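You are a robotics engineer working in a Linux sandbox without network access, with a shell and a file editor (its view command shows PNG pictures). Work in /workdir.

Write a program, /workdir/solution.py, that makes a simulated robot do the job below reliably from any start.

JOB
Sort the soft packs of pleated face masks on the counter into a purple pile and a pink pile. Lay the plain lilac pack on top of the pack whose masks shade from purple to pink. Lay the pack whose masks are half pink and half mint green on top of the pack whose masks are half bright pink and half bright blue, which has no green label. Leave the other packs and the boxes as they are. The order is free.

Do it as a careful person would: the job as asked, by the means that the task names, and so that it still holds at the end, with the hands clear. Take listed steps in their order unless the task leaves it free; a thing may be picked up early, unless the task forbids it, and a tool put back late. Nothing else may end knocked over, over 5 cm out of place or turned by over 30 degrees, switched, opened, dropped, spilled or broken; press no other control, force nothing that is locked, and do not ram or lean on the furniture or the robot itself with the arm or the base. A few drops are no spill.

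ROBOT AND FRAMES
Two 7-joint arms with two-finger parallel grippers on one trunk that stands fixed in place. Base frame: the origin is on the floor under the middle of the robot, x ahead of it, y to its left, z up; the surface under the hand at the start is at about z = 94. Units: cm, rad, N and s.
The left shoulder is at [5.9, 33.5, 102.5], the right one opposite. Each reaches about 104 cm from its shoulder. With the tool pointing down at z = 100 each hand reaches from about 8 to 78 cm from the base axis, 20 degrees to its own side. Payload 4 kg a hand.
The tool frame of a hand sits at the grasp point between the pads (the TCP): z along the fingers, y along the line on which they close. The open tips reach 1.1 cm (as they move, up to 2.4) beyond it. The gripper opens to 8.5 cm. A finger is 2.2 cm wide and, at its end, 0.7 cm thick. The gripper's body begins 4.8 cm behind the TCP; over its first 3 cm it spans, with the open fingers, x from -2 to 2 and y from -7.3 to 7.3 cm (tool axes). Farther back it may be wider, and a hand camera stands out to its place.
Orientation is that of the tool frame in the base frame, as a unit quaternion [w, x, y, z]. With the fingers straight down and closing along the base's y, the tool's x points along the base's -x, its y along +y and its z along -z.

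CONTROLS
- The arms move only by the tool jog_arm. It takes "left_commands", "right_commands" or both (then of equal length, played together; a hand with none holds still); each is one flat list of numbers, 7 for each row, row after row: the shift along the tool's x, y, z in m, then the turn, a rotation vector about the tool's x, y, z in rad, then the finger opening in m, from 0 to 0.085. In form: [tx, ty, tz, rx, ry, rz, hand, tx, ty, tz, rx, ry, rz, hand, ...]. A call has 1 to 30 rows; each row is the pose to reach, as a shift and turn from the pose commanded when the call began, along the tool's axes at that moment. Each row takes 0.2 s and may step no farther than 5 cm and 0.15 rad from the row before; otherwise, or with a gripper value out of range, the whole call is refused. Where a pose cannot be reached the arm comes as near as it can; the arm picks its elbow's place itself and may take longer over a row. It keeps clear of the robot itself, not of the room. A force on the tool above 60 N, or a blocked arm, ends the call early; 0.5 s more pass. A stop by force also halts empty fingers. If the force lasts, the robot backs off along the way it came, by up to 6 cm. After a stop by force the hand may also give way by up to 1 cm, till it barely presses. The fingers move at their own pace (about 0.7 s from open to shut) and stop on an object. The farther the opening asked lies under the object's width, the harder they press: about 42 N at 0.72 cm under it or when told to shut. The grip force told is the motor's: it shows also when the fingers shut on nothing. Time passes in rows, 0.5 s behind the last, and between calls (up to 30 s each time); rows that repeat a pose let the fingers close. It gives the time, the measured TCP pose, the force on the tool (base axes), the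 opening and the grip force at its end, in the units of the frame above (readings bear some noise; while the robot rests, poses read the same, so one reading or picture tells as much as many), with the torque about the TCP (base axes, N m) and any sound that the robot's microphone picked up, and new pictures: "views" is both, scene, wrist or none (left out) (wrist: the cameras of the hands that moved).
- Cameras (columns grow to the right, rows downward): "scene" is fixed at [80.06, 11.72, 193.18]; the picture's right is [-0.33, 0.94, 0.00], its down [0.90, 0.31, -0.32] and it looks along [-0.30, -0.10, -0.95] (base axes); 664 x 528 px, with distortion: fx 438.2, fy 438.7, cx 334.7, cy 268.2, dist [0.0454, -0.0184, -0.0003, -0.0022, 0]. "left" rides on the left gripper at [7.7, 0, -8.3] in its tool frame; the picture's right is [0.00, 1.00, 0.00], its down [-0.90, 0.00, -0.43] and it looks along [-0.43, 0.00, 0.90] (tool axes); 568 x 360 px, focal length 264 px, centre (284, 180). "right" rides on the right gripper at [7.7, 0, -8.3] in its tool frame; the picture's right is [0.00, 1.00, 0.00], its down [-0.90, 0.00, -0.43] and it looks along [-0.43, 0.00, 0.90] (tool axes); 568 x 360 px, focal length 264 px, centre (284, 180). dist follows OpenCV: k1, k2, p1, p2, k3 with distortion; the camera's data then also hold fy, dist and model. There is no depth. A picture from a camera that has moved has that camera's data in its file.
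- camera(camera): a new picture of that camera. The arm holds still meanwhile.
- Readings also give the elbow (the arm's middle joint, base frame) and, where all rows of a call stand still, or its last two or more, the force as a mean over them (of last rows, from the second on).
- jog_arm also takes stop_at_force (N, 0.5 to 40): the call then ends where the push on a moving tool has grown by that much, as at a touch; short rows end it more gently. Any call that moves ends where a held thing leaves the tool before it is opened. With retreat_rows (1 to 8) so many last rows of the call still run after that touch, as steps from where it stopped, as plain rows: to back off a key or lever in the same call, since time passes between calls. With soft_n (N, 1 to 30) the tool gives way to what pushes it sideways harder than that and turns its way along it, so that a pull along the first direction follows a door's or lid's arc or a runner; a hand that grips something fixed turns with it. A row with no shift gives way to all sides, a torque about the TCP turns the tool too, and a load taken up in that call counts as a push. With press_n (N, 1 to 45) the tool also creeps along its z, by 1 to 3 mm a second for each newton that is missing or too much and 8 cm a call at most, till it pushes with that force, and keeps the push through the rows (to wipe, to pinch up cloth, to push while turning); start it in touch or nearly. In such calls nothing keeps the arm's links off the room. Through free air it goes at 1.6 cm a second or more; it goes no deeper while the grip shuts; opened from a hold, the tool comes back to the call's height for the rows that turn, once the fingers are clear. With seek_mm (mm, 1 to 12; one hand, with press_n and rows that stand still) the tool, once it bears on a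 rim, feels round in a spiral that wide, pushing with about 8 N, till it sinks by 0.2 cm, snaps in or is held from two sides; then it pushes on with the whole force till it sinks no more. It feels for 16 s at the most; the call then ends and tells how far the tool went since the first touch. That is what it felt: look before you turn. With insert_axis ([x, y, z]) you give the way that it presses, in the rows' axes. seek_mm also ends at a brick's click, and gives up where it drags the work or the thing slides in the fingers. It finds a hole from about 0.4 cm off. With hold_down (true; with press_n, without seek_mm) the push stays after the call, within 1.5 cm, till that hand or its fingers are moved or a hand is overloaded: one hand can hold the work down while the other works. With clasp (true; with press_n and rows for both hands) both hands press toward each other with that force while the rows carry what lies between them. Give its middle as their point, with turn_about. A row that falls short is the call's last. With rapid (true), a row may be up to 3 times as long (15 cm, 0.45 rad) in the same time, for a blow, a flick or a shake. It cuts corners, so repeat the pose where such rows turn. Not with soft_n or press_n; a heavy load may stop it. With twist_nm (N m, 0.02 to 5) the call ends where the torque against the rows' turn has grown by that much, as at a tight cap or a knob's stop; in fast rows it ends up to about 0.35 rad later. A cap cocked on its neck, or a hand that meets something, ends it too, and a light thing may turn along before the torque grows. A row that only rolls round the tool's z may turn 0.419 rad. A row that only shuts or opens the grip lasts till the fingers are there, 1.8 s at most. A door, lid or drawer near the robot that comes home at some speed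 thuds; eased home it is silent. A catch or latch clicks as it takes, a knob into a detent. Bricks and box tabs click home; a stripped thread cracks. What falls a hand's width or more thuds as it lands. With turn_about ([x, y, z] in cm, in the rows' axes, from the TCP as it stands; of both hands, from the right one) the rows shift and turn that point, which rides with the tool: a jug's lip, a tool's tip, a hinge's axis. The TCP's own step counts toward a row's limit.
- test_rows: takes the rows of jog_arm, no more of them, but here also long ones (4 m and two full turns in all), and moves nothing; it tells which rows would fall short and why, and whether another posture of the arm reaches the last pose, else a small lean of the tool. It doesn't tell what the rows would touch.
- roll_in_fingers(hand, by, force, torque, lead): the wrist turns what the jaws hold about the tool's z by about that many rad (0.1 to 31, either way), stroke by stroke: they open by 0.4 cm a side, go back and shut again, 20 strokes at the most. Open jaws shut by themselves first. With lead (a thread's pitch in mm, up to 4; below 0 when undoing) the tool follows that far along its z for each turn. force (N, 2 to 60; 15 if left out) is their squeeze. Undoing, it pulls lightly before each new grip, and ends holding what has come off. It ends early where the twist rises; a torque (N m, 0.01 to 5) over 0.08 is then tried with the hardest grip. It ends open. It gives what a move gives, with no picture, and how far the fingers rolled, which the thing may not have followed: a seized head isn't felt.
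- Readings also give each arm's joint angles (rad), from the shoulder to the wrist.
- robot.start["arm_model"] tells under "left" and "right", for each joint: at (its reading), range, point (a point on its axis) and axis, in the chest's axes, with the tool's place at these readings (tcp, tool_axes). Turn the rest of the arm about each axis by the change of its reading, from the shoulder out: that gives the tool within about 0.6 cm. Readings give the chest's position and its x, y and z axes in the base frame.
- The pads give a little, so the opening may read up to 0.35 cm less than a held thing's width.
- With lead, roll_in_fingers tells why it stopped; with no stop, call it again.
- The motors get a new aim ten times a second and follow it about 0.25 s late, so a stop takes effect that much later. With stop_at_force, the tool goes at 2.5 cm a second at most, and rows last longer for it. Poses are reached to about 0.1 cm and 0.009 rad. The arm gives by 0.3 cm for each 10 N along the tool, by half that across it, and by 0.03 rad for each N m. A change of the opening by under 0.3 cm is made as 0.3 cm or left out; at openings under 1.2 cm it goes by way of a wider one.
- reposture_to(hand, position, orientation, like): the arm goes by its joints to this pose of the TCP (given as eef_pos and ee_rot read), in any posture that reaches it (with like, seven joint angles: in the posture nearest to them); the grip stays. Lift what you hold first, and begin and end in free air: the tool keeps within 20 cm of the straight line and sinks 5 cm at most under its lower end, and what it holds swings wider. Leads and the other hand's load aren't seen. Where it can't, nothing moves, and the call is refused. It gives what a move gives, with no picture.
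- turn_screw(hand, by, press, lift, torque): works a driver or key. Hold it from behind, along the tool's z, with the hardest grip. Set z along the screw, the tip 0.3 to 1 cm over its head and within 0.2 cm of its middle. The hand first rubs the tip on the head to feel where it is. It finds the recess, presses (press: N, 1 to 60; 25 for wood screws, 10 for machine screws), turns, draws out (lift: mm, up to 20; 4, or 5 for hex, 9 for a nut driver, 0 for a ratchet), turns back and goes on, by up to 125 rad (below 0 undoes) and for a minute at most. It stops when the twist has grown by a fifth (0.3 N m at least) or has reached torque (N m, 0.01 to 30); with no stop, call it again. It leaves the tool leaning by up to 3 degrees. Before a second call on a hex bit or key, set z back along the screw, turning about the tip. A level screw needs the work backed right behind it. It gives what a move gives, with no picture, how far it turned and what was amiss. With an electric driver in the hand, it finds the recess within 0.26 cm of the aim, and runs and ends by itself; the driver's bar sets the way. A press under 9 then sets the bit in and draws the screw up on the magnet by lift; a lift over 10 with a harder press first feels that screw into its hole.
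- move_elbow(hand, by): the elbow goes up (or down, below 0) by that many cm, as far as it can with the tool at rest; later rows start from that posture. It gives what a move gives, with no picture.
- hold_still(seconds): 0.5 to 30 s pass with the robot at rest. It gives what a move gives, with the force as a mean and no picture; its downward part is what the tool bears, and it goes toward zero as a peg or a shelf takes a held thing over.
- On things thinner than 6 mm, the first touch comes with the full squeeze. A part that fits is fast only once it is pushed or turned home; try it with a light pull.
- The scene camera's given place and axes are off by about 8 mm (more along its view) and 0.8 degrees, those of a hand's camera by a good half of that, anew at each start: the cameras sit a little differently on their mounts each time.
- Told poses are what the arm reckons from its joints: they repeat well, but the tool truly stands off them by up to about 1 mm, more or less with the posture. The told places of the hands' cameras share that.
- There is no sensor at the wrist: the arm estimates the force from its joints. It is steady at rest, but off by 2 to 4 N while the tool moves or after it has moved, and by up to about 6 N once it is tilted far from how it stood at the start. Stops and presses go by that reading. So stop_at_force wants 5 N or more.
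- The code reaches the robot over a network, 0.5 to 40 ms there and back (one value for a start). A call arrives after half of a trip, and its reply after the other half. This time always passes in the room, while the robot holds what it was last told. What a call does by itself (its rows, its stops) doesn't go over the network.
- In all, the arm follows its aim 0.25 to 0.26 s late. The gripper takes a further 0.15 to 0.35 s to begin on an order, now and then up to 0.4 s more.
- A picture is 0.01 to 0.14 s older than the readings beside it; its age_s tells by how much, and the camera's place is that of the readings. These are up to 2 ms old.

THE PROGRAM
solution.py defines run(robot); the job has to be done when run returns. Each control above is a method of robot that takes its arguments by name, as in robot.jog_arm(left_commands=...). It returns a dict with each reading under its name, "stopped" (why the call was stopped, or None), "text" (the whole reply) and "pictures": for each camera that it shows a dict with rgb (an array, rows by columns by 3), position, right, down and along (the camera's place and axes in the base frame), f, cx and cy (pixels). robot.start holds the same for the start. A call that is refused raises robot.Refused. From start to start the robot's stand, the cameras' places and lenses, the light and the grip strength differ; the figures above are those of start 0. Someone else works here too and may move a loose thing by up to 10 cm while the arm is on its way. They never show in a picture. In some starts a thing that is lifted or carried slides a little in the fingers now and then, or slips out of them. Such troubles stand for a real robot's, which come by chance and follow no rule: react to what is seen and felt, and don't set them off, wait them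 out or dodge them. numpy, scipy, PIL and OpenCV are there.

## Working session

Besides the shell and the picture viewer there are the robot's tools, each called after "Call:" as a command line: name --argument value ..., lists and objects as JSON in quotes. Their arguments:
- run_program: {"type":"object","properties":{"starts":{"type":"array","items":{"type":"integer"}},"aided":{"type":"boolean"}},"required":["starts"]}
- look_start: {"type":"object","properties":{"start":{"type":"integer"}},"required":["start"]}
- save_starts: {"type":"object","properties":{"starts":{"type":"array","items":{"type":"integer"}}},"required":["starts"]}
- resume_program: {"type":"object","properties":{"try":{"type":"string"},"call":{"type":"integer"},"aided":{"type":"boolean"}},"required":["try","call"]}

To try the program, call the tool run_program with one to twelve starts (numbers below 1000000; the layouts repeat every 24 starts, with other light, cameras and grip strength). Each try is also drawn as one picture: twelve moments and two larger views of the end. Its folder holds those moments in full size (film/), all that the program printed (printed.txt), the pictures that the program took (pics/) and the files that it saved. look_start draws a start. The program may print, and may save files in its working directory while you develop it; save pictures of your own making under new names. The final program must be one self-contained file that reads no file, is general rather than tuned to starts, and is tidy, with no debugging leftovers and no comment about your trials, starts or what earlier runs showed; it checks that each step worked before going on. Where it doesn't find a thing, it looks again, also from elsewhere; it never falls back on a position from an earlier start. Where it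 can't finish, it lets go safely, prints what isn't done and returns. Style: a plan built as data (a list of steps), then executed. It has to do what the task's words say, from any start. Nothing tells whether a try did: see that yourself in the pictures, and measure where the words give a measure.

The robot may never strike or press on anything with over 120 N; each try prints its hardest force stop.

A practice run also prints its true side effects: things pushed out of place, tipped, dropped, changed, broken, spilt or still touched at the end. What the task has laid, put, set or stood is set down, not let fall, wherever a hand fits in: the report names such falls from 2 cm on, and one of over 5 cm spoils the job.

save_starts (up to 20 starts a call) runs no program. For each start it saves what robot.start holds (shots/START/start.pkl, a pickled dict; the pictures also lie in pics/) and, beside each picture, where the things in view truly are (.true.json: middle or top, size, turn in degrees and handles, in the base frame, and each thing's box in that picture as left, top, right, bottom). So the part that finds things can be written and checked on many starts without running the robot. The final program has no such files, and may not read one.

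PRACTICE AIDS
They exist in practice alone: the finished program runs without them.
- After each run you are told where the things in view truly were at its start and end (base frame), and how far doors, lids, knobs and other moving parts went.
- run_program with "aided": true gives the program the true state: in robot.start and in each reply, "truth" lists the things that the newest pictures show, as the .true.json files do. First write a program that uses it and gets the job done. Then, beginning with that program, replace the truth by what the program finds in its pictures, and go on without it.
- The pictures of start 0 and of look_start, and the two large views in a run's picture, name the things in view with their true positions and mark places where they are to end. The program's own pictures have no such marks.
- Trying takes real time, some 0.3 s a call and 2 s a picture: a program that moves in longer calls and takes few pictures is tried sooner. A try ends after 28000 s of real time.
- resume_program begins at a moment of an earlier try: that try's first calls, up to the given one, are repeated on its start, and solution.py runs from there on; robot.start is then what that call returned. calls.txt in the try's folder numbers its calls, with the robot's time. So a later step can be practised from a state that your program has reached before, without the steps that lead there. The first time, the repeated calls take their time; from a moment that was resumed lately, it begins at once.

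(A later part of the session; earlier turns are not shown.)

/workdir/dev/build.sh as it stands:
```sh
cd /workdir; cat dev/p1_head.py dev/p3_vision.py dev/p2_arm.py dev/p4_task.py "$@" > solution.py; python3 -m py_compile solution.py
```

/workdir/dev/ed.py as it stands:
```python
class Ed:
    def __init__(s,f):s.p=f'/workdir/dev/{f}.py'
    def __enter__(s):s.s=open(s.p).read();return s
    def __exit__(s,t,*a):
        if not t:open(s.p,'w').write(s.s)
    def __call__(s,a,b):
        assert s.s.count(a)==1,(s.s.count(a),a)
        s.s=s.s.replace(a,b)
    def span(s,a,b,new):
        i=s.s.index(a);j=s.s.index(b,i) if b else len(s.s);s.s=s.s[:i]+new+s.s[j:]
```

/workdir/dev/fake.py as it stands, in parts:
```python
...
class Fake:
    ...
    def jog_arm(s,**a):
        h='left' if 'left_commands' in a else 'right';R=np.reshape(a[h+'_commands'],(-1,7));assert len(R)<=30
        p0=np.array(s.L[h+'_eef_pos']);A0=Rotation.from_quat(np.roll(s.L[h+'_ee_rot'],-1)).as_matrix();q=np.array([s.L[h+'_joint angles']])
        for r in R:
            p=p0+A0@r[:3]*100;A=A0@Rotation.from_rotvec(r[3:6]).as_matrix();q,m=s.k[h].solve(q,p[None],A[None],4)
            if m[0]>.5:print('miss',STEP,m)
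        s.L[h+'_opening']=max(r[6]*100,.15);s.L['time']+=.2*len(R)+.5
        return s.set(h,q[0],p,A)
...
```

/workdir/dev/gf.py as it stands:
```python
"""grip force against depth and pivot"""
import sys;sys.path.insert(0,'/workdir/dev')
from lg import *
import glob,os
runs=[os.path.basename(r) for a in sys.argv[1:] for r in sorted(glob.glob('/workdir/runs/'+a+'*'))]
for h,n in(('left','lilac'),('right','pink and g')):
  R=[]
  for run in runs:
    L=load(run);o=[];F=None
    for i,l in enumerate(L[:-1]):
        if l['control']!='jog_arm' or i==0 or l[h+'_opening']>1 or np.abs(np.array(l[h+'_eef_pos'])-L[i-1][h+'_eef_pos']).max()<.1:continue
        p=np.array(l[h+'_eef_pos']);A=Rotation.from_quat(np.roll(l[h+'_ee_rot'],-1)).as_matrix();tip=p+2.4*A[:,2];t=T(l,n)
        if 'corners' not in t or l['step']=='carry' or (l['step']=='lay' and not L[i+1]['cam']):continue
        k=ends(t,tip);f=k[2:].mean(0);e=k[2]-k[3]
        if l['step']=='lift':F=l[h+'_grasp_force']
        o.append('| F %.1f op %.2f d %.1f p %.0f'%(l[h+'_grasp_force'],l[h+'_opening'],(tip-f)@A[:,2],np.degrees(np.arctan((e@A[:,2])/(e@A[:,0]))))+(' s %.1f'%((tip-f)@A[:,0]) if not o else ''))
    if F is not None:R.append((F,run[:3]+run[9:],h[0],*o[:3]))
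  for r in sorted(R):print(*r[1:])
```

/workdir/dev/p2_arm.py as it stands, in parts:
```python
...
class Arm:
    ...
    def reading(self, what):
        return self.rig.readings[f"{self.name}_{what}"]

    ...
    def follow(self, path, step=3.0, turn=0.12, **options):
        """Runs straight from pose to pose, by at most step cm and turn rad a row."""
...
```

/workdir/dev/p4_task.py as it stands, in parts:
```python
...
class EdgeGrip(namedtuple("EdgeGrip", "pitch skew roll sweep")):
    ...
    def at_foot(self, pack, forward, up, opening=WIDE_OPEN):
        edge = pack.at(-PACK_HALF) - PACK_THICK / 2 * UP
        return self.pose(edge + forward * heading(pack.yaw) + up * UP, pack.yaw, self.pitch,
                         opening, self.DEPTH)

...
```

```bash
cd /workdir/dev; python3 ly.py 060 | cut -c1-240; python3 gf.py 060 | grep " r " | cut -c1-160; sed -n '/GRIP right/,$p' ../runs/060_start2001/trace.txt | cut -c1-170; python3 lg.py 060_start2001 right | tail -22 | cut -c1-170
```

```text
060_start1000 l [ 50.   0. 180.  22.] | d 3.0 p 5 | lay d 2.6 p 6 e 0.3 0.2 1 | END 0.6 0.1 1
060_start123458 l [ 42.   0. 180.  22.] | d 2.9 p 4 | lay d 2.7 p -2 e -0.1 -0.6 -8 | END 0.1 -0.8 -8
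060_start2001 l [ 50.   0. 180.  22.] | d 3.3 p -1 | lay d 3.0 p -2 e -0.0 -0.5 -5 | END -0.0 -0.5 -6
060_start3002 l [ 50.   0. 180.  22.] | d 3.5 p -0 | lay d 3.3 p 1 e -1.0 0.1 -4 | END -0.8 -0.0 -5
060_start345679 l [ 50.   0. 180.  22.] | d 2.9 p 6 | lay d 2.5 p 2 e 0.4 0.2 -2 | END 0.7 0.0 -3
060_start4003 l [ 50.   0. 180.  22.] | d 3.5 p 3 | lay d 3.1 p -2 e 0.0 -0.8 -7 | END 0.5 -1.1 -7
060_start51234 l [ 42.   0. 180.  22.] | d 3.1 p -2 | lay d 2.8 p -0 e 0.3 0.1 -4 | END 0.7 -0.1 -5
060_start567892 l [50.  0.  0. 22.] | d 3.4 p 1 | lay d 3.2 p -2 e -0.3 0.1 -4 | END 0.2 -0.2 -5
060_start60875 l [ 50.   0. 180.  22.] | d 3.5 p -1 | lay d 3.0 p 5 e 0.0 1.1 1 | END 0.6 0.7 0
060_start77776 l [ 50.   0. 180.  22.] | d 3.7 p -0 | lay d 3.3 p 1 e -0.0 -0.5 -4 | END 0.9 -0.9 -4
060_start98765 l [ 50.   0. 180.  22.] | d 3.5 p 0 | lay d 3.2 p 3 e -0.2 0.5 -1 | END 0.3 0.4 -3
060_start999997 l [ 50.   0. 180.  22.] | d 2.9 p 3 | lay d 2.6 p 8 e 0.1 1.7 5 | END 0.1 1.8 4
060_start1000 r [50.   0.   0.  14.5] | d 3.0 p 0 | lay d 2.7 p -0 e -0.5 0.4 2 | END -0.5 0.3 3
060_start123458 r [35.   0.   0.  14.5] | d 2.8 p -5 | lay d 2.5 p 11 e -0.2 -2.2 -12 | END -0.0 -2.3 -11
060_start2001 r [35.  0.  0. 22.] | d 3.3 p -9 | lay d 3.2 p -21 e -1.3 3.5 23 | lay d 2.8 p -28 e -0.6 0.4 17 | lay d 2.5 p -15 e 0.9 -3.8 -1 | END 1.3 -4.7 -2
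060_start3002 r [35.   0.   0.  14.5] | d 2.7 p -2 | lay d 3.5 p 5 e -1.3 -0.0 -6 | END -0.3 0.1 -2
060_start345679 r [35.   0.   0.  14.5] | d 2.8 p 5 | lay d 2.7 p 5 e 0.2 -0.9 -3 | END 1.1 -0.9 -3
060_start4003 r [35.   0.   0.  14.5] | d 3.4 p -3 | lay d 2.9 p -6 e 0.4 1.2 9 | END 0.6 1.3 8
060_start51234 r [35.   0.   0.  14.5] | d 3.0 p 4 | lay d 2.7 p 5 e 1.0 -1.5 -2 | lay d 2.7 p 3 e -0.8 -0.3 2 | END -0.1 -0.2 3
060_start567892 r [50.   0.   0.  14.5] | d 3.3 p 2 | lay d 3.1 p 5 e -0.6 -1.1 -5 | END -0.4 -1.2 -4
060_start60875 r [35.   0.   0.  14.5] | d 3.4 p -18 | lay d 2.7 p -21 e -0.7 3.9 24 | lay d 2.4 p -32 e -0.6 2.0 11 | END -0.1 1.9 10
060_start77776 r [50.   0.   0.  14.5] | d 3.2 p -3 | lay d 2.9 p -1 e -0.2 -0.3 1 | END 0.1 -0.2 1
060_start98765 r [35.  0.  0. 22.] | d 3.1 p 0 | lay d 2.8 p 0 e 0.4 -1.1 1 | END 0.9 -1.1 2
060_start999997 r [35.  0.  0. 22.] | d 2.5 p -1 | lay d 2.3 p 2 e 0.5 -0.7 -1 | END 0.2 -0.5 -1
0601000 r | F 0.1 op 0.35 d 2.7 p -1 s -0.1 | F 1.0 op 0.44 d 3.0 p 0 | F 0.2 op 0.35 d 2.7 p -0
060567892 r | F 1.8 op 0.60 d 3.1 p -1 s 0.4 | F 1.2 op 0.55 d 3.3 p 2 | F 1.0 op 0.53 d 3.1 p 5
06051234 r | F 1.6 op 0.52 d 2.9 p 1 s 0.1 | F 1.4 op 0.48 d 3.0 p 4 | F 0.5 op 0.44 d 2.7 p 5
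06098765 r | F 2.1 op 0.53 d 3.0 p -1 s 0.6 | F 1.5 op 0.48 d 3.1 p 0 | F 0.8 op 0.44 d 2.8 p 0
060345679 r | F 2.7 op 0.32 d 3.0 p 0 s -0.0 | F 1.7 op 0.29 d 2.8 p 5 | F 1.6 op 0.24 d 2.7 p 5
06077776 r | F 3.1 op 0.36 d 3.0 p -0 s 0.5 | F 1.7 op 0.32 d 3.2 p -3 | F 2.1 op 0.24 d 2.9 p -1
060999997 r | F 0.6 op 0.32 d 2.4 p 1 s 0.4 | F 1.7 op 0.44 d 2.5 p -1 | F 0.8 op 0.32 d 2.3 p 2
060123458 r | F 0.8 op 0.26 d 2.6 p -0 s 0.0 | F 1.8 op 0.36 d 2.8 p -5 | F 0.7 op 0.26 d 2.5 p 11
0603002 r | F 30.3 op 0.16 d 2.7 p 1 s 0.1 | F 29.7 op 0.13 d 2.7 p -2 | F 30.3 op 0.16 d 3.5 p 5
0604003 r | F 30.5 op 0.12 d 3.1 p -1 s 0.0 | F 30.1 op 0.12 d 3.4 p -3 | F 29.7 op 0.12 d 2.9 p -6
06060875 r | F 33.7 op 0.16 d 3.0 p 1 s 0.4 | F 34.2 op 0.16 d 3.4 p -18 | F 33.9 op 0.16 d 2.7 p -21
0602001 r | F 36.3 op 0.16 d 3.0 p -1 s 0.5 | F 36.9 op 0.16 d 3.3 p -9 | F 36.8 op 0.16 d 3.2 p -21
GRIP right EdgeGrip [35.  0.  0. 22.]
   fit 40 pink and green [ 34.8 -10.7 101.4   0.4] [-0.08 -0.04  0.17  9.    0.65  0.82] foot [ 22.38 -10.75 101.74]
   test 41 every row is in reach
42 take jog_ 76.8 right [ 27.4 -14.7 110.2] op 8.52 F [-0.1, 0.2, 3.0] 
   fit 44 pink and green [ 35.  -10.6 101.4  -1.2] [-0.08 -0.04  0.17  9.    0.76  0.67] foot [ 22.54 -10.29 101.74]
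45 take jog_ 79.0 right [ 22.5 -10.3 103.2] op 8.52 F [-0.4, 2.1, 1.9] 
   fit 46 pink and green [ 35.3 -10.8 100.5  -1.2] [-0.08 -0.05  0.17  9.    0.74  0.48] foot [ 22.84 -10.54 100.84]
47 take jog_ 80.2 right [ 26.6 -10.5 102.4] op 8.52 F [1.4, 2.5, 2.6] 
48 take jog_ 84.9 right [ 23.4 -10.6 103.4] op 0.16 F [1.3, 0.1, 2.2] 
49 lift jog_ 90.2 right [ 41.6 -10.9 127.5] op 0.16 F [-0.4, 2.3, 2.0] 
   fit 50 pink and green [75.  23.1 98.9  7.1] [-0.01  0.02  0.1   9.    0.21] foot [62.65 21.58 98.59]
51 carry jog_ 95.3 right [ 82.9  17.8 124. ] op 0.16 F [0.9, -0.4, 2.5] 
   fit 53 pink and blue [  72.9   16.1   96.7 -170.2] [-0.09  0.04 -0.04  9.    0.8   0.  ] foot [85.21 18.22 98.  ]
   test 54 every row is in reach
55 lay jog_ 102.0 right [ 62.6  14.1 101.4] op 0.16 F [0.4, -0.7, 1.2] 
56 lay jog_ 102.9 right [61.8 14.  99.6] op 0.16 F [-0.4, 2.8, 1.8] 
   fit 57 pink and green [71.4 20.1 97.9 38.3] [ 0.09 -0.04 -0.5   9.    0.51] foot [61.85 12.6  98.9 ]
   fit 57 pink and blue [  72.9   15.9   96.7 -167.1] [-0.09  0.04 -0.04  9.    0.42] foot [85.06 18.72 98.  ]
   test 58 right hand would fall short: row 7 (row 7: joint 4 at its end (1 is at the shoulder); short by 1.1 cm and 0.052 rad; another posture of the arm reaches the las
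   test 59 every row is in reach
   test 60 every row is in reach
61 lay jog_ 108.1 right [ 71.7  15.7 124. ] op 0.16 F [0.9, 2.0, 3.2] 
62 lay jog_ 114.6 right [ 67.8  11.9 111.4] op 0.16 F [2.6, 0.7, 2.2] 
63 lay jog_ 117.5 right [62.1 12.5 99.7] op 0.16 F [0.7, 2.0, 1.9] 
   fit 64 pink and green [72.2 16.7 98.  33.4] [ 0.09 -0.04 -0.5   9.    0.52] foot [62.02 10.   99.07]
   fit 64 pink and blue [  72.8   16.3   96.7 -170.7] [-0.09  0.04 -0.04  9.    0.43] foot [85.08 18.33 98.  ]
   test 65 right hand would fall short: row 7, 8, 9, 10, 11, 18 (row 7: joint 4 at its end (1 is at the shoulder); short by 3.9 cm and 0.175 rad; no clear posture reaches
   test 66 right hand would fall short: row 7 (row 7: joint 4 at its end (1 is at the shoulder); short by 1.0 cm and 0.017 rad; another posture of the arm reaches the las
   test 67 every row is in reach
68 lay jog_ 122.7 right [ 72.2  11.7 124.1] op 0.16 F [-0.2, 3.0, 2.5] 
69 lay jog_ 129.2 right [ 68.6  11.2 111.5] op 0.16 F [1.3, 0.4, 4.0] 
70 lay jog_ 132.1 right [62.9 11.8 99.7] op 0.16 F [-0.7, 1.7, 3.8] 
   fit 71 pink and green [74.7 12.8 98.1 11.8] [ 0.09 -0.04 -0.5   9.    0.59] foot [62.78 10.34 99.16]
   fit 71 pink and blue [  72.8   16.5   96.7 -170.5] [-0.09  0.04 -0.04  9.    0.51] foot [85.08 18.57 98.  ]
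72 let_go jog_ 134.4 right [ 64.1  11.6 100.4] op 4.96 F [0.2, 0.6, 1.7] 
73 let_go jog_ 136.7 right [62.8 11.6 99.4] op 4.96 F [-0.7, 2.4, 1.7] 
74 let_go jog_ 138.6 right [60.5 11.9 99.7] op 4.96 F [-0.4, -0.5, 1.5] 
   fit 75 pink and green [74.8 12.5 98.1 11.3] [ 0.09 -0.04 -0.5   9.    0.63] foot [62.88 10.11 99.16]
76 let_go jog_ 141.6 right [ 58.   12.1 117.4] op 4.96 F [1.0, 0.1, 1.4] 
77 inspect jog_ 142.9 right [ 58.   12.1 117.3] op 8.52 F [1.5, 0.3, 1.2] 
78 inspect repo 149.1 right [ 42.8 -41.5 129. ] op 8.52 F [1.1, 0.0, 3.2] 
   fit 80 pink and green [75.3 12.  97.6  9.8] [ 0.07 -0.04 -0.09  9.    0.77  0.7 ] foot [63.03  9.85 97.16]
   fit 80 pink and blue [  72.7   16.5   96.7 -171.2] [-0.09  0.04 -0.04  9.    0.5   0.34] foot [85.07 18.41 98.  ]
   fit 82 lilac [ 65.3 -10.2  98.5 -72.2] [-0.02  0.19  0.15  9.    0.58  0.53] foot [61.48  1.67 98.08]
   fit 82 purple and pink [ 65.6 -10.5  97.4 115.2] [ 0.04 -0.17 -0.2   9.    0.26  0.38] foot [ 70.93 -21.71  97.74]
33 inspec 63 [ 43.5 -39.6 127.6] 8.52 c [ 24.4  17.2 -27.1]
38 choose 75 [ 24.7 -11.9 119.2] 8.52 c [ 10.5   0.7 -18.7]
42 take 77 [ 29.3 -14.7 108.8] 8.52 c [ 5.8  3.7 -8.3]
45 take 79 [ 24.4 -10.3 101.8] 8.52 c [10.7 -0.4 -1.3]
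47 take 80 [ 28.5 -10.6 101. ] 8.52 c [ 6.6 -0.3 -0.5]
48 take 85 [ 25.4 -10.6 102.1] 0.16 c [ 9.3 -0.2 -1.7] flap [21.6  0.3 -3.5] foot [-2.7  5.5  1.5] [-2.2 -6.4  1.9] 104.3
49 lift 90 [ 43.9 -11.  126.7] 0.16 c [ 3.8  0.7 -8. ] flap [  6.9   1.8 -19.8] foot [-3.8  5.   1.8] [-2.1 -6.4  1.2] 128.8
51 carry 95 [ 85.2  18.2 123.5] 0.16 c [ 2.3  1.4 -8.4] flap [  3.4   2.1 -12.3] foot [-4.1  4.8  1.8] [-2.  -6.3  0.9] 125.6
55 lay 102 [ 64.5  14.5 100. ] 0.16 c [ 8.2  3.8 -1.9] flap [19.4  8.8 -2.8] foot [-3.9  4.4  3.1] [-0.3 -6.1  1.5] 103.4
56 lay 103 [63.6 14.3 98.1] 0.16 c [ 8.4  4.1 -0.7] flap [19.7  9.1 -1. ] foot [-4.2  4.3  3.1] [-0.3 -6.1  1.6] 101.4
61 lay 108 [ 73.9  16.  123. ] 0.16 c [ 3.6  1.5 -7.9] flap [  5.9   2.7 -17. ] foot [-4.2  4.2  2.3] [-1.3 -6.2  0.8] 125.6
62 lay 115 [ 69.8  11.8 110.1] 0.16 c [ 6.2  2.9 -6.3] flap [ 15.7   6.9 -12.1] foot [-3.9  4.1  2.9] [-0.9 -6.2  0.5] 113.3
63 lay 118 [64.  12.3 98.2] 0.16 c [ 8.   5.2 -0.6] flap [18.5 11.8 -0.6] foot [-4.4  3.6  3.2] [ 0.5 -6.   1. ] 101.7
68 lay 123 [ 74.4  11.5 123.2] 0.16 c [ 3.8  1.9 -8.5] flap [  5.7   3.7 -17.6] foot [-3.9  4.1  1.9] [-0.2 -6.3  0.2] 125.4
69 lay 129 [ 70.6  11.1 110.2] 0.16 c [ 6.7  1.9 -6.8] flap [ 16.4   4.5 -12.6] foot [-3.1  4.6  2.3] [-1.  -6.3  0.3] 112.7
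70 lay 132 [64.7 11.6 98.2] 0.16 c [ 9.8  2.2 -0.5] flap [21.8  5.2 -0.5] foot [-3.   4.5  2.5] [-0.8 -6.1  0.9] 101.0
72 let_go 134 [65.5 11.5 98.4] 4.96 c [ 9.7  1.6 -1. ] flap [21.8  4.5 -0.9] foot [-3.8  4.7  0.3] [-1.2 -7.2 -0.2] 99.0
73 let_go 137 [64.2 11.5 97.4] 4.96 c [10.9  1.7 -0.2] flap [23.1  4.7  0.2] foot [-2.9  4.7 -0.5] [-0.1 -7.1  0.2] 98.3
74 let_go 139 [61.9 11.8 97.7] 4.96 c [13.2  1.6 -0.6] flap [25.4  4.6 -0.1] foot [-0.5  4.6 -0.9] [ 2.3 -7.2 -0. ] 98.3
76 let_go 142 [ 59.7  11.9 115.7] 4.96 c [ 15.5   1.5 -18.6] flap [ 27.7   4.4 -18. ] foot [  1.8   4.6 -18.9] [  4.5  -7.2 -18. ] 98.3
77 inspec 143 [ 59.7  11.9 115.6] 8.52 c [ 15.5   1.5 -18.5] flap [ 27.7   4.4 -18. ] foot [  1.8   4.6 -18.8] [  4.5  -7.2 -17.9] 98.3
78 inspec 149 [ 43.5 -39.7 127.6] 8.52 c [ 59.4 -13.3 -30.5] flap [ 65.4 -24.4 -30. ] foot [ 59.    0.7 -30.8] [ 48.2  -4.8 -29.9] 98.3
```

```bash
cd /workdir/dev; cat am.py | cut -c1-200 | head -20; echo ----; cat rs.py; echo ---; cat > xf.py <<'E'
def run(robot):
    def go(seq):
        rows=[]
        for o in seq:rows+=[0,0,0,0,0,0,o/100]
        r=robot.jog_arm(right_commands=rows)
        t=[t for t in r.get('truth',[]) if t['name'].startswith('pink and g')]
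        print(seq,r['time'],'op',r['right_opening'],'F',r['right_grasp_force'],r['stopped'],t[0]['centre'] if t else '')
    go([.5])
    for i in range(4):go([1.5]*2);go([1.2,.9,.5,.5,.5])
    for i in range(3):go([1.5,1.5,1.5,.5,.5,.5])
    for p in(.8,.7,.6,.55,.4):go([1.5]*2);go([p]*3)
    for i in range(4):go([2.5,2.5,2.5,2,1.5,1.0,.5,.5,.5])
E
cp xf.py ../solution.py; sed -n 44,52p ../runs/060_start2001/calls.txt | cut -c1-120
```

```text
ARM_MODEL = {'left': {'at': [-0.28885, 0.21886, -0.80791, 1.42175, 0.159, 1.56539, 2.63231], 'range': [[-3.05433, 3.05433], [-2.19911, 2.19911], [-3.05433, 3.05433], [0.03491, 2.53073], [-3.05433, 3.0
----
mount_error=lambda *a:np.zeros(3)
def resume(robot,opening=None):
    robot.start['arm_model']=ARM_MODEL;robot.start['pictures']={'left':0,'right':0}
    rig=Rig(robot)
    for a in rig.arms:
        if a.opening<1:a.opening=.5
    return rig
---
44 76.9 s camera
45 79.0 s jog_arm
46 79.0 s camera
47 80.2 s jog_arm
48 84.9 s jog_arm
49 90.2 s jog_arm
50 90.2 s camera
51 95.3 s jog_arm
52 95.3 s camera
```

Call:
resume_program --try "060_start2001" --call 48 --aided true

```text
start 2001: the program ran to its end; ended at 140 s after 26 calls; force stops 0; side effects: masks pinkgreen is still touched; picture: runs/061_start2001/film.png
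truly, at the start (base frame, cm): lilac mask pack middle [35.0, 17.0, 101.3], turned -90.0 degrees; purple and pink mask pack middle [66.6, -9.8, 96.2], turned 23.0 degrees; pink and green mask pack middle [35.1, -11.0, 100.5], turned -90.0 degrees; pink and blue mask pack middle [73.2, 16.3, 96.0], turned 101.0 degrees; soap box middle [40.5, 17.0, 99.1], turned -90.0 degrees; soap box middle [40.5, 17.0, 95.7], turned -90.0 degrees; kitchen scale tare button middle [40.9, 37.5, 95.9], slid to -0.0 (shut 0.0, open 0.2); pink sweets box middle [33.5, -11.0, 96.7], turned 0.0 degrees; kitchen scale middle [49.5, 43.0, 94.9], turned -90.0 degrees; green-label mask pack middle [69.4, 27.8, 95.2], turned 95.0 degrees; green-label mask pack middle [67.0, -2.0, 95.5], turned 6.0 degrees; kids mask pack middle [78.2, -11.2, 96.4], turned 128.0 degrees
truly, at the end (base frame, cm): lilac mask pack middle [65.8, -10.0, 97.2]; purple and pink mask pack middle [66.3, -9.9, 96.1], turned 24.0 degrees; pink and green mask pack middle [35.0, -11.0, 100.2]; pink and blue mask pack middle [72.9, 16.6, 96.0], turned 101.0 degrees; pink sweets box middle [33.5, -11.0, 96.7], turned 0.0 degrees; soap box middle [33.5, 17.0, 99.1], turned -90.0 degrees; soap box middle [33.5, 17.0, 95.7], turned -90.0 degrees; soap box middle [40.5, 17.0, 99.1], turned -90.0 degrees; soap box middle [40.5, 17.0, 95.7], turned -90.0 degrees; kitchen scale tare button middle [40.9, 37.5, 95.9], slid to -0.0 (shut 0.0, open 0.2); kitchen scale middle [49.5, 43.0, 94.9], turned -90.0 degrees; green-label mask pack middle [66.8, -2.1, 95.4], turned 7.0 degrees
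truly, parts that move: kitchen scale tare button slides from 0 (shut) to 2 (open) mm: -0 at the start, -0 to -0 on the way, -0 at the end
[0.5] 85.6 op 0.16 F 36.3 None [34.8, -11.0, 100.4]
[1.5, 1.5] 87.1 op 1.48 F 0.0 None [34.4, -10.8, 100.2]
[1.2, 0.9, 0.5, 0.5, 0.5] 89.8 op 0.29 F 2.0 None [34.5, -10.8, 100.4]
[1.5, 1.5] 91.1 op 1.48 F 0.1 None [34.4, -10.8, 100.2]
[1.2, 0.9, 0.5, 0.5, 0.5] 94.2 op 0.53 F 0.8 None [34.5, -10.9, 100.3]
[1.5, 1.5] 95.5 op 1.51 F 0.0 None [34.4, -10.8, 100.2]
[1.2, 0.9, 0.5, 0.5, 0.5] 97.6 op 0.55 F 0.0 None [34.5, -10.9, 100.3]
[1.5, 1.5] 98.7 op 1.44 F 0.1 None [34.4, -10.9, 100.2]
[1.2, 0.9, 0.5, 0.5, 0.5] 101.7 op 0.24 F 2.2 None [34.5, -10.9, 100.4]
[1.5, 1.5, 1.5, 0.5, 0.5, 0.5] 104.2 op 0.6 F 0.3 None [34.5, -10.9, 100.3]
[1.5, 1.5, 1.5, 0.5, 0.5, 0.5] 106.7 op 0.24 F 3.6 None [34.5, -10.9, 100.4]
[1.5, 1.5, 1.5, 0.5, 0.5, 0.5] 109.2 op 0.6 F 0.2 None [34.5, -10.9, 100.3]
[1.5, 1.5] 110.5 op 1.48 F 0.1 None [34.4, -10.9, 100.2]
[0.8, 0.8, 0.8] 111.8 op 0.79 F 0.2 None [34.5, -10.9, 100.3]
[1.5, 1.5] 113.5 op 1.51 F 0.0 None [34.4, -10.9, 100.2]
[0.7, 0.7, 0.7] 115.0 op 0.65 F 0.4 None [34.5, -10.9, 100.3]
[1.5, 1.5] 116.3 op 1.51 F 0.0 None [34.4, -10.9, 100.2]
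[0.6, 0.6, 0.6] 117.8 op 0.68 F 0.3 None [34.5, -10.9, 100.3]
[1.5, 1.5] 118.9 op 1.48 F 0.0 None [34.4, -10.9, 100.2]
[0.55, 0.55, 0.55] 120.2 op 0.55 F 0.1 None [34.5, -10.9, 100.3]
[1.5, 1.5] 121.5 op 1.44 F 0.1 None [34.4, -10.9, 100.2]
[0.4, 0.4, 0.4] 123.0 op 0.2 F 6.6 None [34.5, -10.9, 100.4]
[2.5, 2.5, 2.5, 2, 1.5, 1.0, 0.5, 0.5, 0.5] 127.1 op 0.53 F 0.1 None [34.7, -10.9, 100.3]
[2.5, 2.5, 2.5, 2, 1.5, 1.0, 0.5, 0.5, 0.5] 131.0 op 0.24 F 2.9 None [34.9, -11.0, 100.3]
[2.5, 2.5, 2.5, 2, 1.5, 1.0, 0.5, 0.5, 0.5] 135.1 op 0.6 F 0.4 None [35.0, -11.0, 100.2]
[2.5, 2.5, 2.5, 2, 1.5, 1.0, 0.5, 0.5, 0.5] 139.8 op 0.55 F 0.2 None [35.0, -11.0, 100.2]
```

```bash
cd /workdir/dev; python3 gf.py 039 041 051 052 054 056 059 060 > /tmp/gf.txt; python3 - <<'E'
import re,numpy as np
R=[]
for l in open('/tmp/gf.txt'):
    g=re.findall(r'F ([\d.-]+) op ([\d.-]+) d ([\d.-]+) p ([\d.-]+)',l)
    if len(g)==3:R.append((l.split()[0],l.split()[1],np.array(g,float)))
for h in'lr':
    for name,f in(('op>=.5',lambda g:g[0,1]>=.5),('op.4-.5',lambda g:.4<=g[0,1]<.5),('F<4',lambda g:g[0,1]<.4 and g[0,0]<4),('F4-12',lambda g:4<=g[0,0]<12),('F>12',lambda g:g[0,0]>=12)):
        A=[r[2] for r in R if r[1]==h and f(r[2])]
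        if A:A=np.array(A);print(h,name,len(A),'dloss',np.sort(A[:,0,2]-A[:,2,2]).round(1)[-8:],'piv',np.sort(np.abs(A[:,2,3]))[-14:],'op',np.sort(A[:,0,1])[-4:],'F',np.sort(A[:,0,0])[[0,-1]])
E
```

```text
l op>=.5 1 dloss [0.2] piv [0.] op [0.52] F [1.4 1.4]
l op.4-.5 12 dloss [0.  0.  0.  0.1 0.1 0.1 0.1 0.6] piv [ 0.  0.  1.  2.  2.  2.  2.  3.  3.  4.  4. 24.] op [0.45 0.48 0.48 0.48] F [0.2 4.9]
l F<4 33 dloss [0.1 0.1 0.1 0.2 0.2 0.4 0.8 0.8] piv [ 3.  3.  3.  4.  5.  5.  6.  6.  7.  8.  8.  9.  9. 10.] op [0.36 0.36 0.37 0.37] F [0.1 3.4]
l F4-12 18 dloss [0.  0.  0.1 0.1 0.2 0.2 0.3 0.3] piv [ 2.  3.  3.  3.  4.  4.  6.  7.  7.  9. 13. 13. 15. 24.] op [0.2  0.21 0.22 0.48] F [ 4.9 11.7]
l F>12 3 dloss [-0.9  0.2  0.6] piv [ 2. 10. 48.] op [0.12 0.16 0.19] F [24.4 28.5]
r op>=.5 5 dloss [-0.1  0.   0.1  0.2  0.2] piv [0. 3. 5. 5. 6.] op [0.52 0.52 0.53 0.6 ] F [1.4 2.1]
r op.4-.5 11 dloss [0.  0.1 0.1 0.1 0.2 0.3 0.3 0.3] piv [0. 1. 1. 1. 1. 2. 3. 3. 3. 3. 6.] op [0.44 0.45 0.48 0.48] F [0.1 2.7]
r F<4 21 dloss [0.1 0.1 0.1 0.1 0.2 0.2 0.3 0.4] piv [ 1.  1.  2.  2.  2.  2.  2.  3.  4.  4.  5.  5.  7. 11.] op [0.36 0.37 0.37 0.38] F [0.1 3.1]
r F4-12 15 dloss [-0.1  0.1  0.2  0.3  0.5  0.5  0.8  0.9] piv [ 1.  1.  2.  3.  3.  4.  5.  6.  7.  8.  9. 10. 19. 22.] op [0.2  0.2  0.2  0.23] F [ 4.2 11.7]
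r F>12 14 dloss [-0.1  0.   0.2  0.2  0.3  0.5  0.6  0.7] piv [ 0.  3.  4.  4.  5.  5.  6.  7.  8. 10. 13. 20. 21. 21.] op [0.17 0.17 0.17 0.21] F [12.1 36.3]
```

```bash
cd /workdir/dev; python3 - <<'E'
from ed import Ed
with Ed('p4_task') as R:
    R("""    PINCH = 0.5                 # the opening that holds it without crushing it
""","""    PINCH = 0.5                 # the opening that holds it without crushing it
    GENTLE = 4.0                # N; in a harder grip the soft pack squirms and pivots
""")
    R("""        shut = self.at_foot(level, 0.1, 2.5, self.PINCH)
        arm.follow([self.at_foot(level, -0.2, 0)] + [shut] * 4, step=0.3)
""","""        shut, eased = (self.at_foot(level, 0.1, 2.5, self.PINCH + more) for more in (0, 1))
        arm.follow([self.at_foot(level, -0.2, 0)] + [shut] * 4, step=0.3)
        for _ in range(3):
            if arm.reading("grasp_force") > self.GENTLE:
                arm.follow([eased] * 3 + [shut] * 3)
""")
E
cd /workdir; sh dev/build.sh dev/dbg.py
```

```text
(no output)
```

Call:
run_program --starts '[2001,60875,4003,3002,78,57,61,58]' --aided true

```text
start 2001: the program ran to its end; ended at 140 s after 76 calls; force stops 0; side effects: none; picture: runs/062_start2001/film.png
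truly, at the start (base frame, cm): lilac mask pack middle [35.0, 17.0, 101.3], turned -90.0 degrees; purple and pink mask pack middle [66.6, -9.8, 96.2], turned 23.0 degrees; pink and green mask pack middle [35.1, -11.0, 100.5], turned -90.0 degrees; pink and blue mask pack middle [73.2, 16.3, 96.0], turned 101.0 degrees; soap box middle [40.5, 17.0, 99.1], turned -90.0 degrees; soap box middle [40.5, 17.0, 95.7], turned -90.0 degrees; kitchen scale tare button middle [40.9, 37.5, 95.9], slid to -0.0 (shut 0.0, open 0.2); pink sweets box middle [33.5, -11.0, 96.7], turned 0.0 degrees; kitchen scale middle [49.5, 43.0, 94.9], turned -90.0 degrees; green-label mask pack middle [69.4, 27.8, 95.2], turned 95.0 degrees; green-label mask pack middle [67.0, -2.0, 95.5], turned 6.0 degrees; kids mask pack middle [78.2, -11.2, 96.4], turned 128.0 degrees
truly, at the end (base frame, cm): lilac mask pack middle [66.0, -9.8, 97.2]; purple and pink mask pack middle [66.3, -9.9, 96.1], turned 24.0 degrees; pink and green mask pack middle [71.6, 15.4, 96.8]; pink and blue mask pack middle [73.0, 16.7, 95.9], turned 100.0 degrees; kitchen scale tare button middle [40.9, 37.5, 95.9], slid to -0.0 (shut 0.0, open 0.2); kitchen scale middle [49.5, 43.0, 94.9], turned -90.0 degrees; soap box middle [40.5, 17.0, 99.1], turned -90.0 degrees; soap box middle [33.5, 17.0, 99.1], turned -90.0 degrees; soap box middle [40.5, 17.0, 95.7], turned -90.0 degrees; soap box middle [33.5, 17.0, 95.7], turned -90.0 degrees
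truly, parts that move: kitchen scale tare button slides from 0 (shut) to 2 (open) mm: -0 at the start, -0 to -0 on the way, -0 at the end
Done: the lilac pack on the purple and pink pack.
Done: the pink and green pack on the pink and blue pack.

start 60875: the program ran to its end; ended at 124 s after 66 calls; force stops 0; side effects: none; picture: runs/062_start60875/film.png
truly, at the start (base frame, cm): lilac mask pack middle [40.0, 17.0, 101.3], turned -90.0 degrees; purple and pink mask pack middle [71.6, -9.8, 96.2], turned 23.0 degrees; pink and green mask pack middle [40.1, -11.0, 100.5], turned -90.0 degrees; pink and blue mask pack middle [78.2, 16.3, 96.0], turned 101.0 degrees; pink sweets box middle [38.5, -11.0, 96.7], turned 0.0 degrees; berry chew bar middle [40.5, -11.0, 95.2], turned 0.0 degrees; berry chew bar middle [43.0, -11.0, 95.2], turned 1.0 degrees; soap box middle [38.5, 17.0, 99.1], turned -90.0 degrees; soap box middle [45.5, 17.0, 99.1], turned -90.0 degrees; soap box middle [38.5, 17.0, 95.7], turned -90.0 degrees; soap box middle [45.5, 17.0, 95.7], turned -90.0 degrees; kitchen scale tare button middle [45.9, 37.5, 95.9], slid to -0.0 (shut 0.0, open 0.2); kitchen scale middle [54.5, 43.0, 94.9], turned -90.0 degrees; green-label mask pack middle [72.0, -2.1, 95.5], turned 6.0 degrees
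truly, at the end (base frame, cm): lilac mask pack middle [71.7, -10.2, 96.7]; purple and pink mask pack middle [71.5, -9.8, 95.9]; pink and green mask pack middle [78.8, 15.4, 97.1]; pink and blue mask pack middle [78.1, 16.5, 96.0], turned 100.0 degrees; kitchen scale tare button middle [45.9, 37.5, 95.9], slid to -0.0 (shut 0.0, open 0.2); kitchen scale middle [54.5, 43.0, 94.9], turned -90.0 degrees; soap box middle [45.5, 17.0, 99.1], turned -90.0 degrees; soap box middle [38.5, 17.0, 99.1], turned -90.0 degrees; soap box middle [45.5, 17.0, 95.7], turned -90.0 degrees; soap box middle [38.5, 17.0, 95.7], turned -90.0 degrees; pink sweets box middle [38.5, -11.0, 96.7], turned 0.0 degrees
truly, parts that move: kitchen scale tare button slides from 0 (shut) to 2 (open) mm: -0 at the start, -0 to -0 on the way, -0 at the end
Done: the lilac pack on the purple and pink pack.
Done: the pink and green pack on the pink and blue pack.

start 4003: the program ran to its end; ended at 120 s after 67 calls; force stops 0; side effects: none; picture: runs/062_start4003/film.png
truly, at the start (base frame, cm): lilac mask pack middle [40.0, 17.0, 101.3], turned -90.0 degrees; purple and pink mask pack middle [71.6, -9.8, 96.2], turned 23.0 degrees; pink and green mask pack middle [40.1, -11.0, 100.5], turned -90.0 degrees; pink and blue mask pack middle [78.2, 16.3, 96.0], turned 101.0 degrees; soap box middle [45.5, 17.0, 99.1], turned -90.0 degrees; soap box middle [38.5, 17.0, 99.1], turned -90.0 degrees; soap box middle [45.5, 17.0, 95.7], turned -90.0 degrees; soap box middle [38.5, 17.0, 95.7], turned -90.0 degrees; pink sweets box middle [38.5, -11.0, 96.7], turned 0.0 degrees; kitchen scale tare button middle [45.9, 37.5, 95.9], slid to -0.0 (shut 0.0, open 0.2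); berry chew bar middle [40.5, -11.0, 95.2], turned 0.0 degrees; berry chew bar middle [43.0, -11.0, 95.2], turned 1.0 degrees; kitchen scale middle [54.5, 43.0, 94.9], turned -90.0 degrees; green-label mask pack middle [74.4, 27.8, 95.2], turned 95.0 degrees; green-label mask pack middle [72.0, -2.1, 95.5], turned 6.0 degrees
truly, at the end (base frame, cm): lilac mask pack middle [71.5, -10.2, 97.3]; purple and pink mask pack middle [71.3, -9.9, 96.1], turned 24.0 degrees; pink and green mask pack middle [79.1, 15.9, 97.1]; pink and blue mask pack middle [78.0, 16.6, 95.9], turned 100.0 degrees; kitchen scale tare button middle [45.9, 37.5, 95.9], slid to -0.0 (shut 0.0, open 0.2); kitchen scale middle [54.5, 43.0, 94.9], turned -90.0 degrees; soap box middle [45.5, 17.0, 99.1], turned -90.0 degrees; soap box middle [38.5, 17.0, 99.1], turned -90.0 degrees; soap box middle [45.5, 17.0, 95.7], turned -90.0 degrees; soap box middle [38.5, 17.0, 95.7], turned -90.0 degrees; pink sweets box middle [38.5, -11.0, 96.7], turned 0.0 degrees
truly, parts that move: kitchen scale tare button slides from 0 (shut) to 2 (open) mm: -0 at the start, -0 to -0 on the way, -0 at the end
Done: the lilac pack on the purple and pink pack.
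Done: the pink and green pack on the pink and blue pack.

start 3002: the program ran to its end; ended at 128 s after 68 calls; force stops 0; side effects: none; picture: runs/062_start3002/film.png
truly, at the start (base frame, cm): lilac mask pack middle [45.0, 17.0, 101.3], turned -90.0 degrees; purple and pink mask pack middle [76.6, -9.8, 96.2], turned 23.0 degrees; pink and green mask pack middle [45.1, -11.0, 100.5], turned -90.0 degrees; pink and blue mask pack middle [83.2, 16.3, 96.0], turned 101.0 degrees; pink sweets box middle [43.5, -11.0, 96.7], turned 0.0 degrees; berry chew bar middle [43.0, -11.0, 95.2], turned -1.0 degrees; berry chew bar middle [45.5, -11.0, 95.2], turned 0.0 degrees; berry chew bar middle [48.0, -11.0, 95.2], turned 1.0 degrees; soap box middle [43.5, 17.0, 99.1], turned -90.0 degrees; soap box middle [43.5, 17.0, 95.7], turned -90.0 degrees; soap box middle [50.5, 17.0, 99.1], turned -90.0 degrees; soap box middle [50.5, 17.0, 95.7], turned -90.0 degrees; kitchen scale tare button middle [50.9, 37.5, 95.9], slid to -0.0 (shut 0.0, open 0.2); green-label mask pack middle [77.0, -2.0, 95.5], turned 6.0 degrees; kitchen scale middle [59.5, 43.0, 94.9], turned -90.0 degrees
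truly, at the end (base frame, cm): lilac mask pack middle [76.0, -9.5, 97.3]; purple and pink mask pack middle [76.3, -9.9, 96.1], turned 24.0 degrees; pink and green mask pack middle [83.5, 15.4, 97.1]; pink and blue mask pack middle [83.0, 16.6, 96.0], turned 100.0 degrees; kitchen scale tare button middle [50.9, 37.5, 95.9], slid to -0.0 (shut 0.0, open 0.2); kitchen scale middle [59.5, 43.0, 94.9], turned -90.0 degrees; soap box middle [43.5, 17.0, 99.1], turned -90.0 degrees; soap box middle [50.5, 17.0, 99.1], turned -90.0 degrees; soap box middle [43.5, 17.0, 95.7], turned -90.0 degrees; soap box middle [50.5, 17.0, 95.7], turned -90.0 degrees; pink sweets box middle [43.5, -11.0, 96.7], turned 0.0 degrees
truly, parts that move: kitchen scale tare button slides from 0 (shut) to 2 (open) mm: -0 at the start, -0 to -0 on the way, -0 at the end
Done: the lilac pack on the purple and pink pack.
Done: the pink and green pack on the pink and blue pack.

start 78: the program ran to its end; ended at 136 s after 74 calls; force stops 0; side effects: none; picture: runs/062_start78/film.png
truly, at the start (base frame, cm): lilac mask pack middle [45.0, 17.0, 101.3], turned -90.0 degrees; purple and pink mask pack middle [76.6, -9.8, 96.2], turned 23.0 degrees; pink and green mask pack middle [45.1, -11.0, 100.5], turned -90.0 degrees; pink and blue mask pack middle [83.2, 16.3, 96.0], turned 101.0 degrees; soap box middle [43.5, 17.0, 99.1], turned -90.0 degrees; soap box middle [50.5, 17.0, 99.1], turned -90.0 degrees; soap box middle [43.5, 17.0, 95.7], turned -90.0 degrees; pink sweets box middle [43.5, -11.0, 96.7], turned 0.0 degrees; soap box middle [50.5, 17.0, 95.7], turned -90.0 degrees; berry chew bar middle [45.5, -11.0, 95.2], turned 0.0 degrees; kitchen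 scale tare button middle [50.9, 37.5, 95.9], slid to -0.0 (shut 0.0, open 0.2); berry chew bar middle [48.0, -11.0, 95.2], turned 1.0 degrees; kitchen scale middle [59.5, 43.0, 94.9], turned -90.0 degrees
truly, at the end (base frame, cm): lilac mask pack middle [76.5, -9.9, 96.8]; purple and pink mask pack middle [74.0, -9.7, 95.6]; pink and green mask pack middle [84.2, 16.1, 97.1]; pink and blue mask pack middle [82.9, 16.5, 95.9], turned 100.0 degrees; kitchen scale tare button middle [50.9, 37.5, 95.9], slid to -0.0 (shut 0.0, open 0.2); kitchen scale middle [59.5, 43.0, 94.9], turned -90.0 degrees; soap box middle [43.5, 17.0, 99.1], turned -90.0 degrees; soap box middle [50.5, 17.0, 99.1], turned -90.0 degrees; soap box middle [43.5, 17.0, 95.7], turned -90.0 degrees; soap box middle [50.5, 17.0, 95.7], turned -90.0 degrees; pink sweets box middle [43.5, -11.0, 96.7], turned 0.0 degrees
truly, parts that move: kitchen scale tare button slides from 0 (shut) to 2 (open) mm: -0 at the start, -0 to -0 on the way, -0 at the end
Done: the lilac pack on the purple and pink pack.
Done: the pink and green pack on the pink and blue pack.

start 57: the program ran to its end; ended at 121 s after 68 calls; force stops 0; side effects: none; picture: runs/062_start57/film.png
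truly, at the start (base frame, cm): lilac mask pack middle [35.0, 17.0, 101.3], turned -90.0 degrees; purple and pink mask pack middle [66.6, -9.8, 96.2], turned 23.0 degrees; pink and green mask pack middle [35.1, -11.0, 100.5], turned -90.0 degrees; pink and blue mask pack middle [73.2, 16.3, 96.0], turned 101.0 degrees; soap box middle [40.5, 17.0, 99.1], turned -90.0 degrees; soap box middle [33.5, 17.0, 99.1], turned -90.0 degrees; soap box middle [40.5, 17.0, 95.7], turned -90.0 degrees; soap box middle [33.5, 17.0, 95.7], turned -90.0 degrees; pink sweets box middle [33.5, -11.0, 96.7], turned 0.0 degrees; kitchen scale tare button middle [40.9, 37.5, 95.9], slid to -0.0 (shut 0.0, open 0.2); kitchen scale middle [49.5, 43.0, 94.9], turned -90.0 degrees; green-label mask pack middle [69.4, 27.8, 95.2], turned 95.0 degrees; green-label mask pack middle [67.0, -2.1, 95.5], turned 6.0 degrees; kids mask pack middle [78.2, -11.2, 96.4], turned 128.0 degrees; kids mask pack middle [73.7, -42.8, 94.6], turned 76.0 degrees; white mask pack middle [82.1, 18.7, 95.8], turned -170.0 degrees
truly, at the end (base frame, cm): lilac mask pack middle [67.7, -10.0, 96.2]; purple and pink mask pack middle [66.4, -9.7, 95.3]; pink and green mask pack middle [73.2, 17.8, 96.2]; pink and blue mask pack middle [72.2, 16.0, 95.2]; kitchen scale tare button middle [40.9, 37.5, 95.9], slid to -0.0 (shut 0.0, open 0.2); kitchen scale middle [49.5, 43.0, 94.9], turned -90.0 degrees; soap box middle [40.5, 17.0, 99.1], turned -90.0 degrees; soap box middle [33.5, 17.0, 99.1], turned -90.0 degrees; soap box middle [40.5, 17.0, 95.7], turned -90.0 degrees; soap box middle [33.5, 17.0, 95.7], turned -90.0 degrees
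truly, parts that move: kitchen scale tare button slides from 0 (shut) to 2 (open) mm: -0 at the start, -0 to -0 on the way, -0 at the end
Done: the lilac pack on the purple and pink pack.
Done: the pink and green pack on the pink and blue pack.

start 61: the program ran to its end; ended at 158 s after 82 calls; force stops 0; side effects: none; picture: runs/062_start61/film.png
truly, at the start (base frame, cm): lilac mask pack middle [35.0, 17.0, 101.3], turned -90.0 degrees; purple and pink mask pack middle [66.6, -9.8, 96.2], turned 23.0 degrees; pink and green mask pack middle [35.1, -11.0, 100.5], turned -90.0 degrees; pink and blue mask pack middle [73.2, 16.3, 96.0], turned 101.0 degrees; berry chew bar middle [38.0, -11.0, 95.2], turned 1.0 degrees; berry chew bar middle [35.5, -11.0, 95.2], turned 0.0 degrees; pink sweets box middle [33.5, -11.0, 96.7], turned 0.0 degrees; berry chew bar middle [33.0, -11.0, 95.2], turned -1.0 degrees; soap box middle [40.5, 17.0, 99.1], turned -90.0 degrees; soap box middle [40.5, 17.0, 95.7], turned -90.0 degrees; kitchen scale tare button middle [40.9, 37.5, 95.9], slid to -0.0 (shut 0.0, open 0.2); green-label mask pack middle [67.0, -2.1, 95.5], turned 6.0 degrees; kitchen scale middle [49.5, 43.0, 94.9], turned -90.0 degrees; kids mask pack middle [78.2, -11.2, 96.4], turned 128.0 degrees; kids mask pack middle [73.7, -42.8, 94.6], turned 76.0 degrees; green-label mask pack middle [69.4, 27.8, 95.2], turned 95.0 degrees
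truly, at the end (base frame, cm): lilac mask pack middle [61.1, -8.9, 96.6]; purple and pink mask pack middle [61.2, -10.1, 95.3], turned 43.0 degrees; pink and green mask pack middle [72.7, 16.1, 97.0]; pink and blue mask pack middle [72.5, 16.7, 95.9], turned 102.0 degrees; kitchen scale tare button middle [40.9, 37.5, 95.9], slid to -0.0 (shut 0.0, open 0.2); kitchen scale middle [49.5, 43.0, 94.9], turned -90.0 degrees; soap box middle [40.5, 17.0, 99.1], turned -90.0 degrees; soap box middle [33.5, 17.0, 99.1], turned -90.0 degrees; soap box middle [40.5, 17.0, 95.7], turned -90.0 degrees; soap box middle [33.5, 17.0, 95.7], turned -90.0 degrees
truly, parts that move: kitchen scale tare button slides from 0 (shut) to 2 (open) mm: -0 at the start, -0 to -0 on the way, -0 at the end
Done: the lilac pack on the purple and pink pack.
Done: the pink and green pack on the pink and blue pack.

start 58: the program ran to its end; ended at 124 s after 67 calls; force stops 0; side effects: none; picture: runs/062_start58/film.png
truly, at the start (base frame, cm): lilac mask pack middle [45.0, 17.0, 101.3], turned -90.0 degrees; purple and pink mask pack middle [76.6, -9.8, 96.2], turned 23.0 degrees; pink and green mask pack middle [45.1, -11.0, 100.5], turned -90.0 degrees; pink and blue mask pack middle [83.2, 16.3, 96.0], turned 101.0 degrees; pink sweets box middle [43.5, -11.0, 96.7], turned 0.0 degrees; soap box middle [43.5, 17.0, 99.1], turned -90.0 degrees; berry chew bar middle [45.5, -11.0, 95.2], turned 0.0 degrees; berry chew bar middle [48.0, -11.0, 95.2], turned 1.0 degrees; soap box middle [43.5, 17.0, 95.7], turned -90.0 degrees; soap box middle [50.5, 17.0, 99.1], turned -90.0 degrees; soap box middle [50.5, 17.0, 95.7], turned -90.0 degrees; kitchen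 scale tare button middle [50.9, 37.5, 95.9], slid to -0.0 (shut 0.0, open 0.2); kitchen scale middle [59.5, 43.0, 94.9], turned -90.0 degrees
truly, at the end (base frame, cm): lilac mask pack middle [76.9, -10.5, 97.4]; purple and pink mask pack middle [76.3, -9.9, 96.1], turned 24.0 degrees; pink and green mask pack middle [82.3, 16.6, 96.9]; pink and blue mask pack middle [83.0, 16.6, 95.9], turned 100.0 degrees; kitchen scale tare button middle [50.9, 37.5, 95.9], slid to -0.0 (shut 0.0, open 0.2); kitchen scale middle [59.5, 43.0, 94.9], turned -90.0 degrees; soap box middle [43.5, 17.0, 99.1], turned -90.0 degrees; soap box middle [50.5, 17.0, 99.1], turned -90.0 degrees; soap box middle [43.5, 17.0, 95.7], turned -90.0 degrees; soap box middle [50.5, 17.0, 95.7], turned -90.0 degrees; pink sweets box middle [43.5, -11.0, 96.7], turned 0.0 degrees
truly, parts that move: kitchen scale tare button slides from 0 (shut) to 2 (open) mm: -0 at the start, -0 to -0 on the way, -0 at the end
Done: the lilac pack on the purple and pink pack.
Done: the pink and green pack on the pink and blue pack.
```

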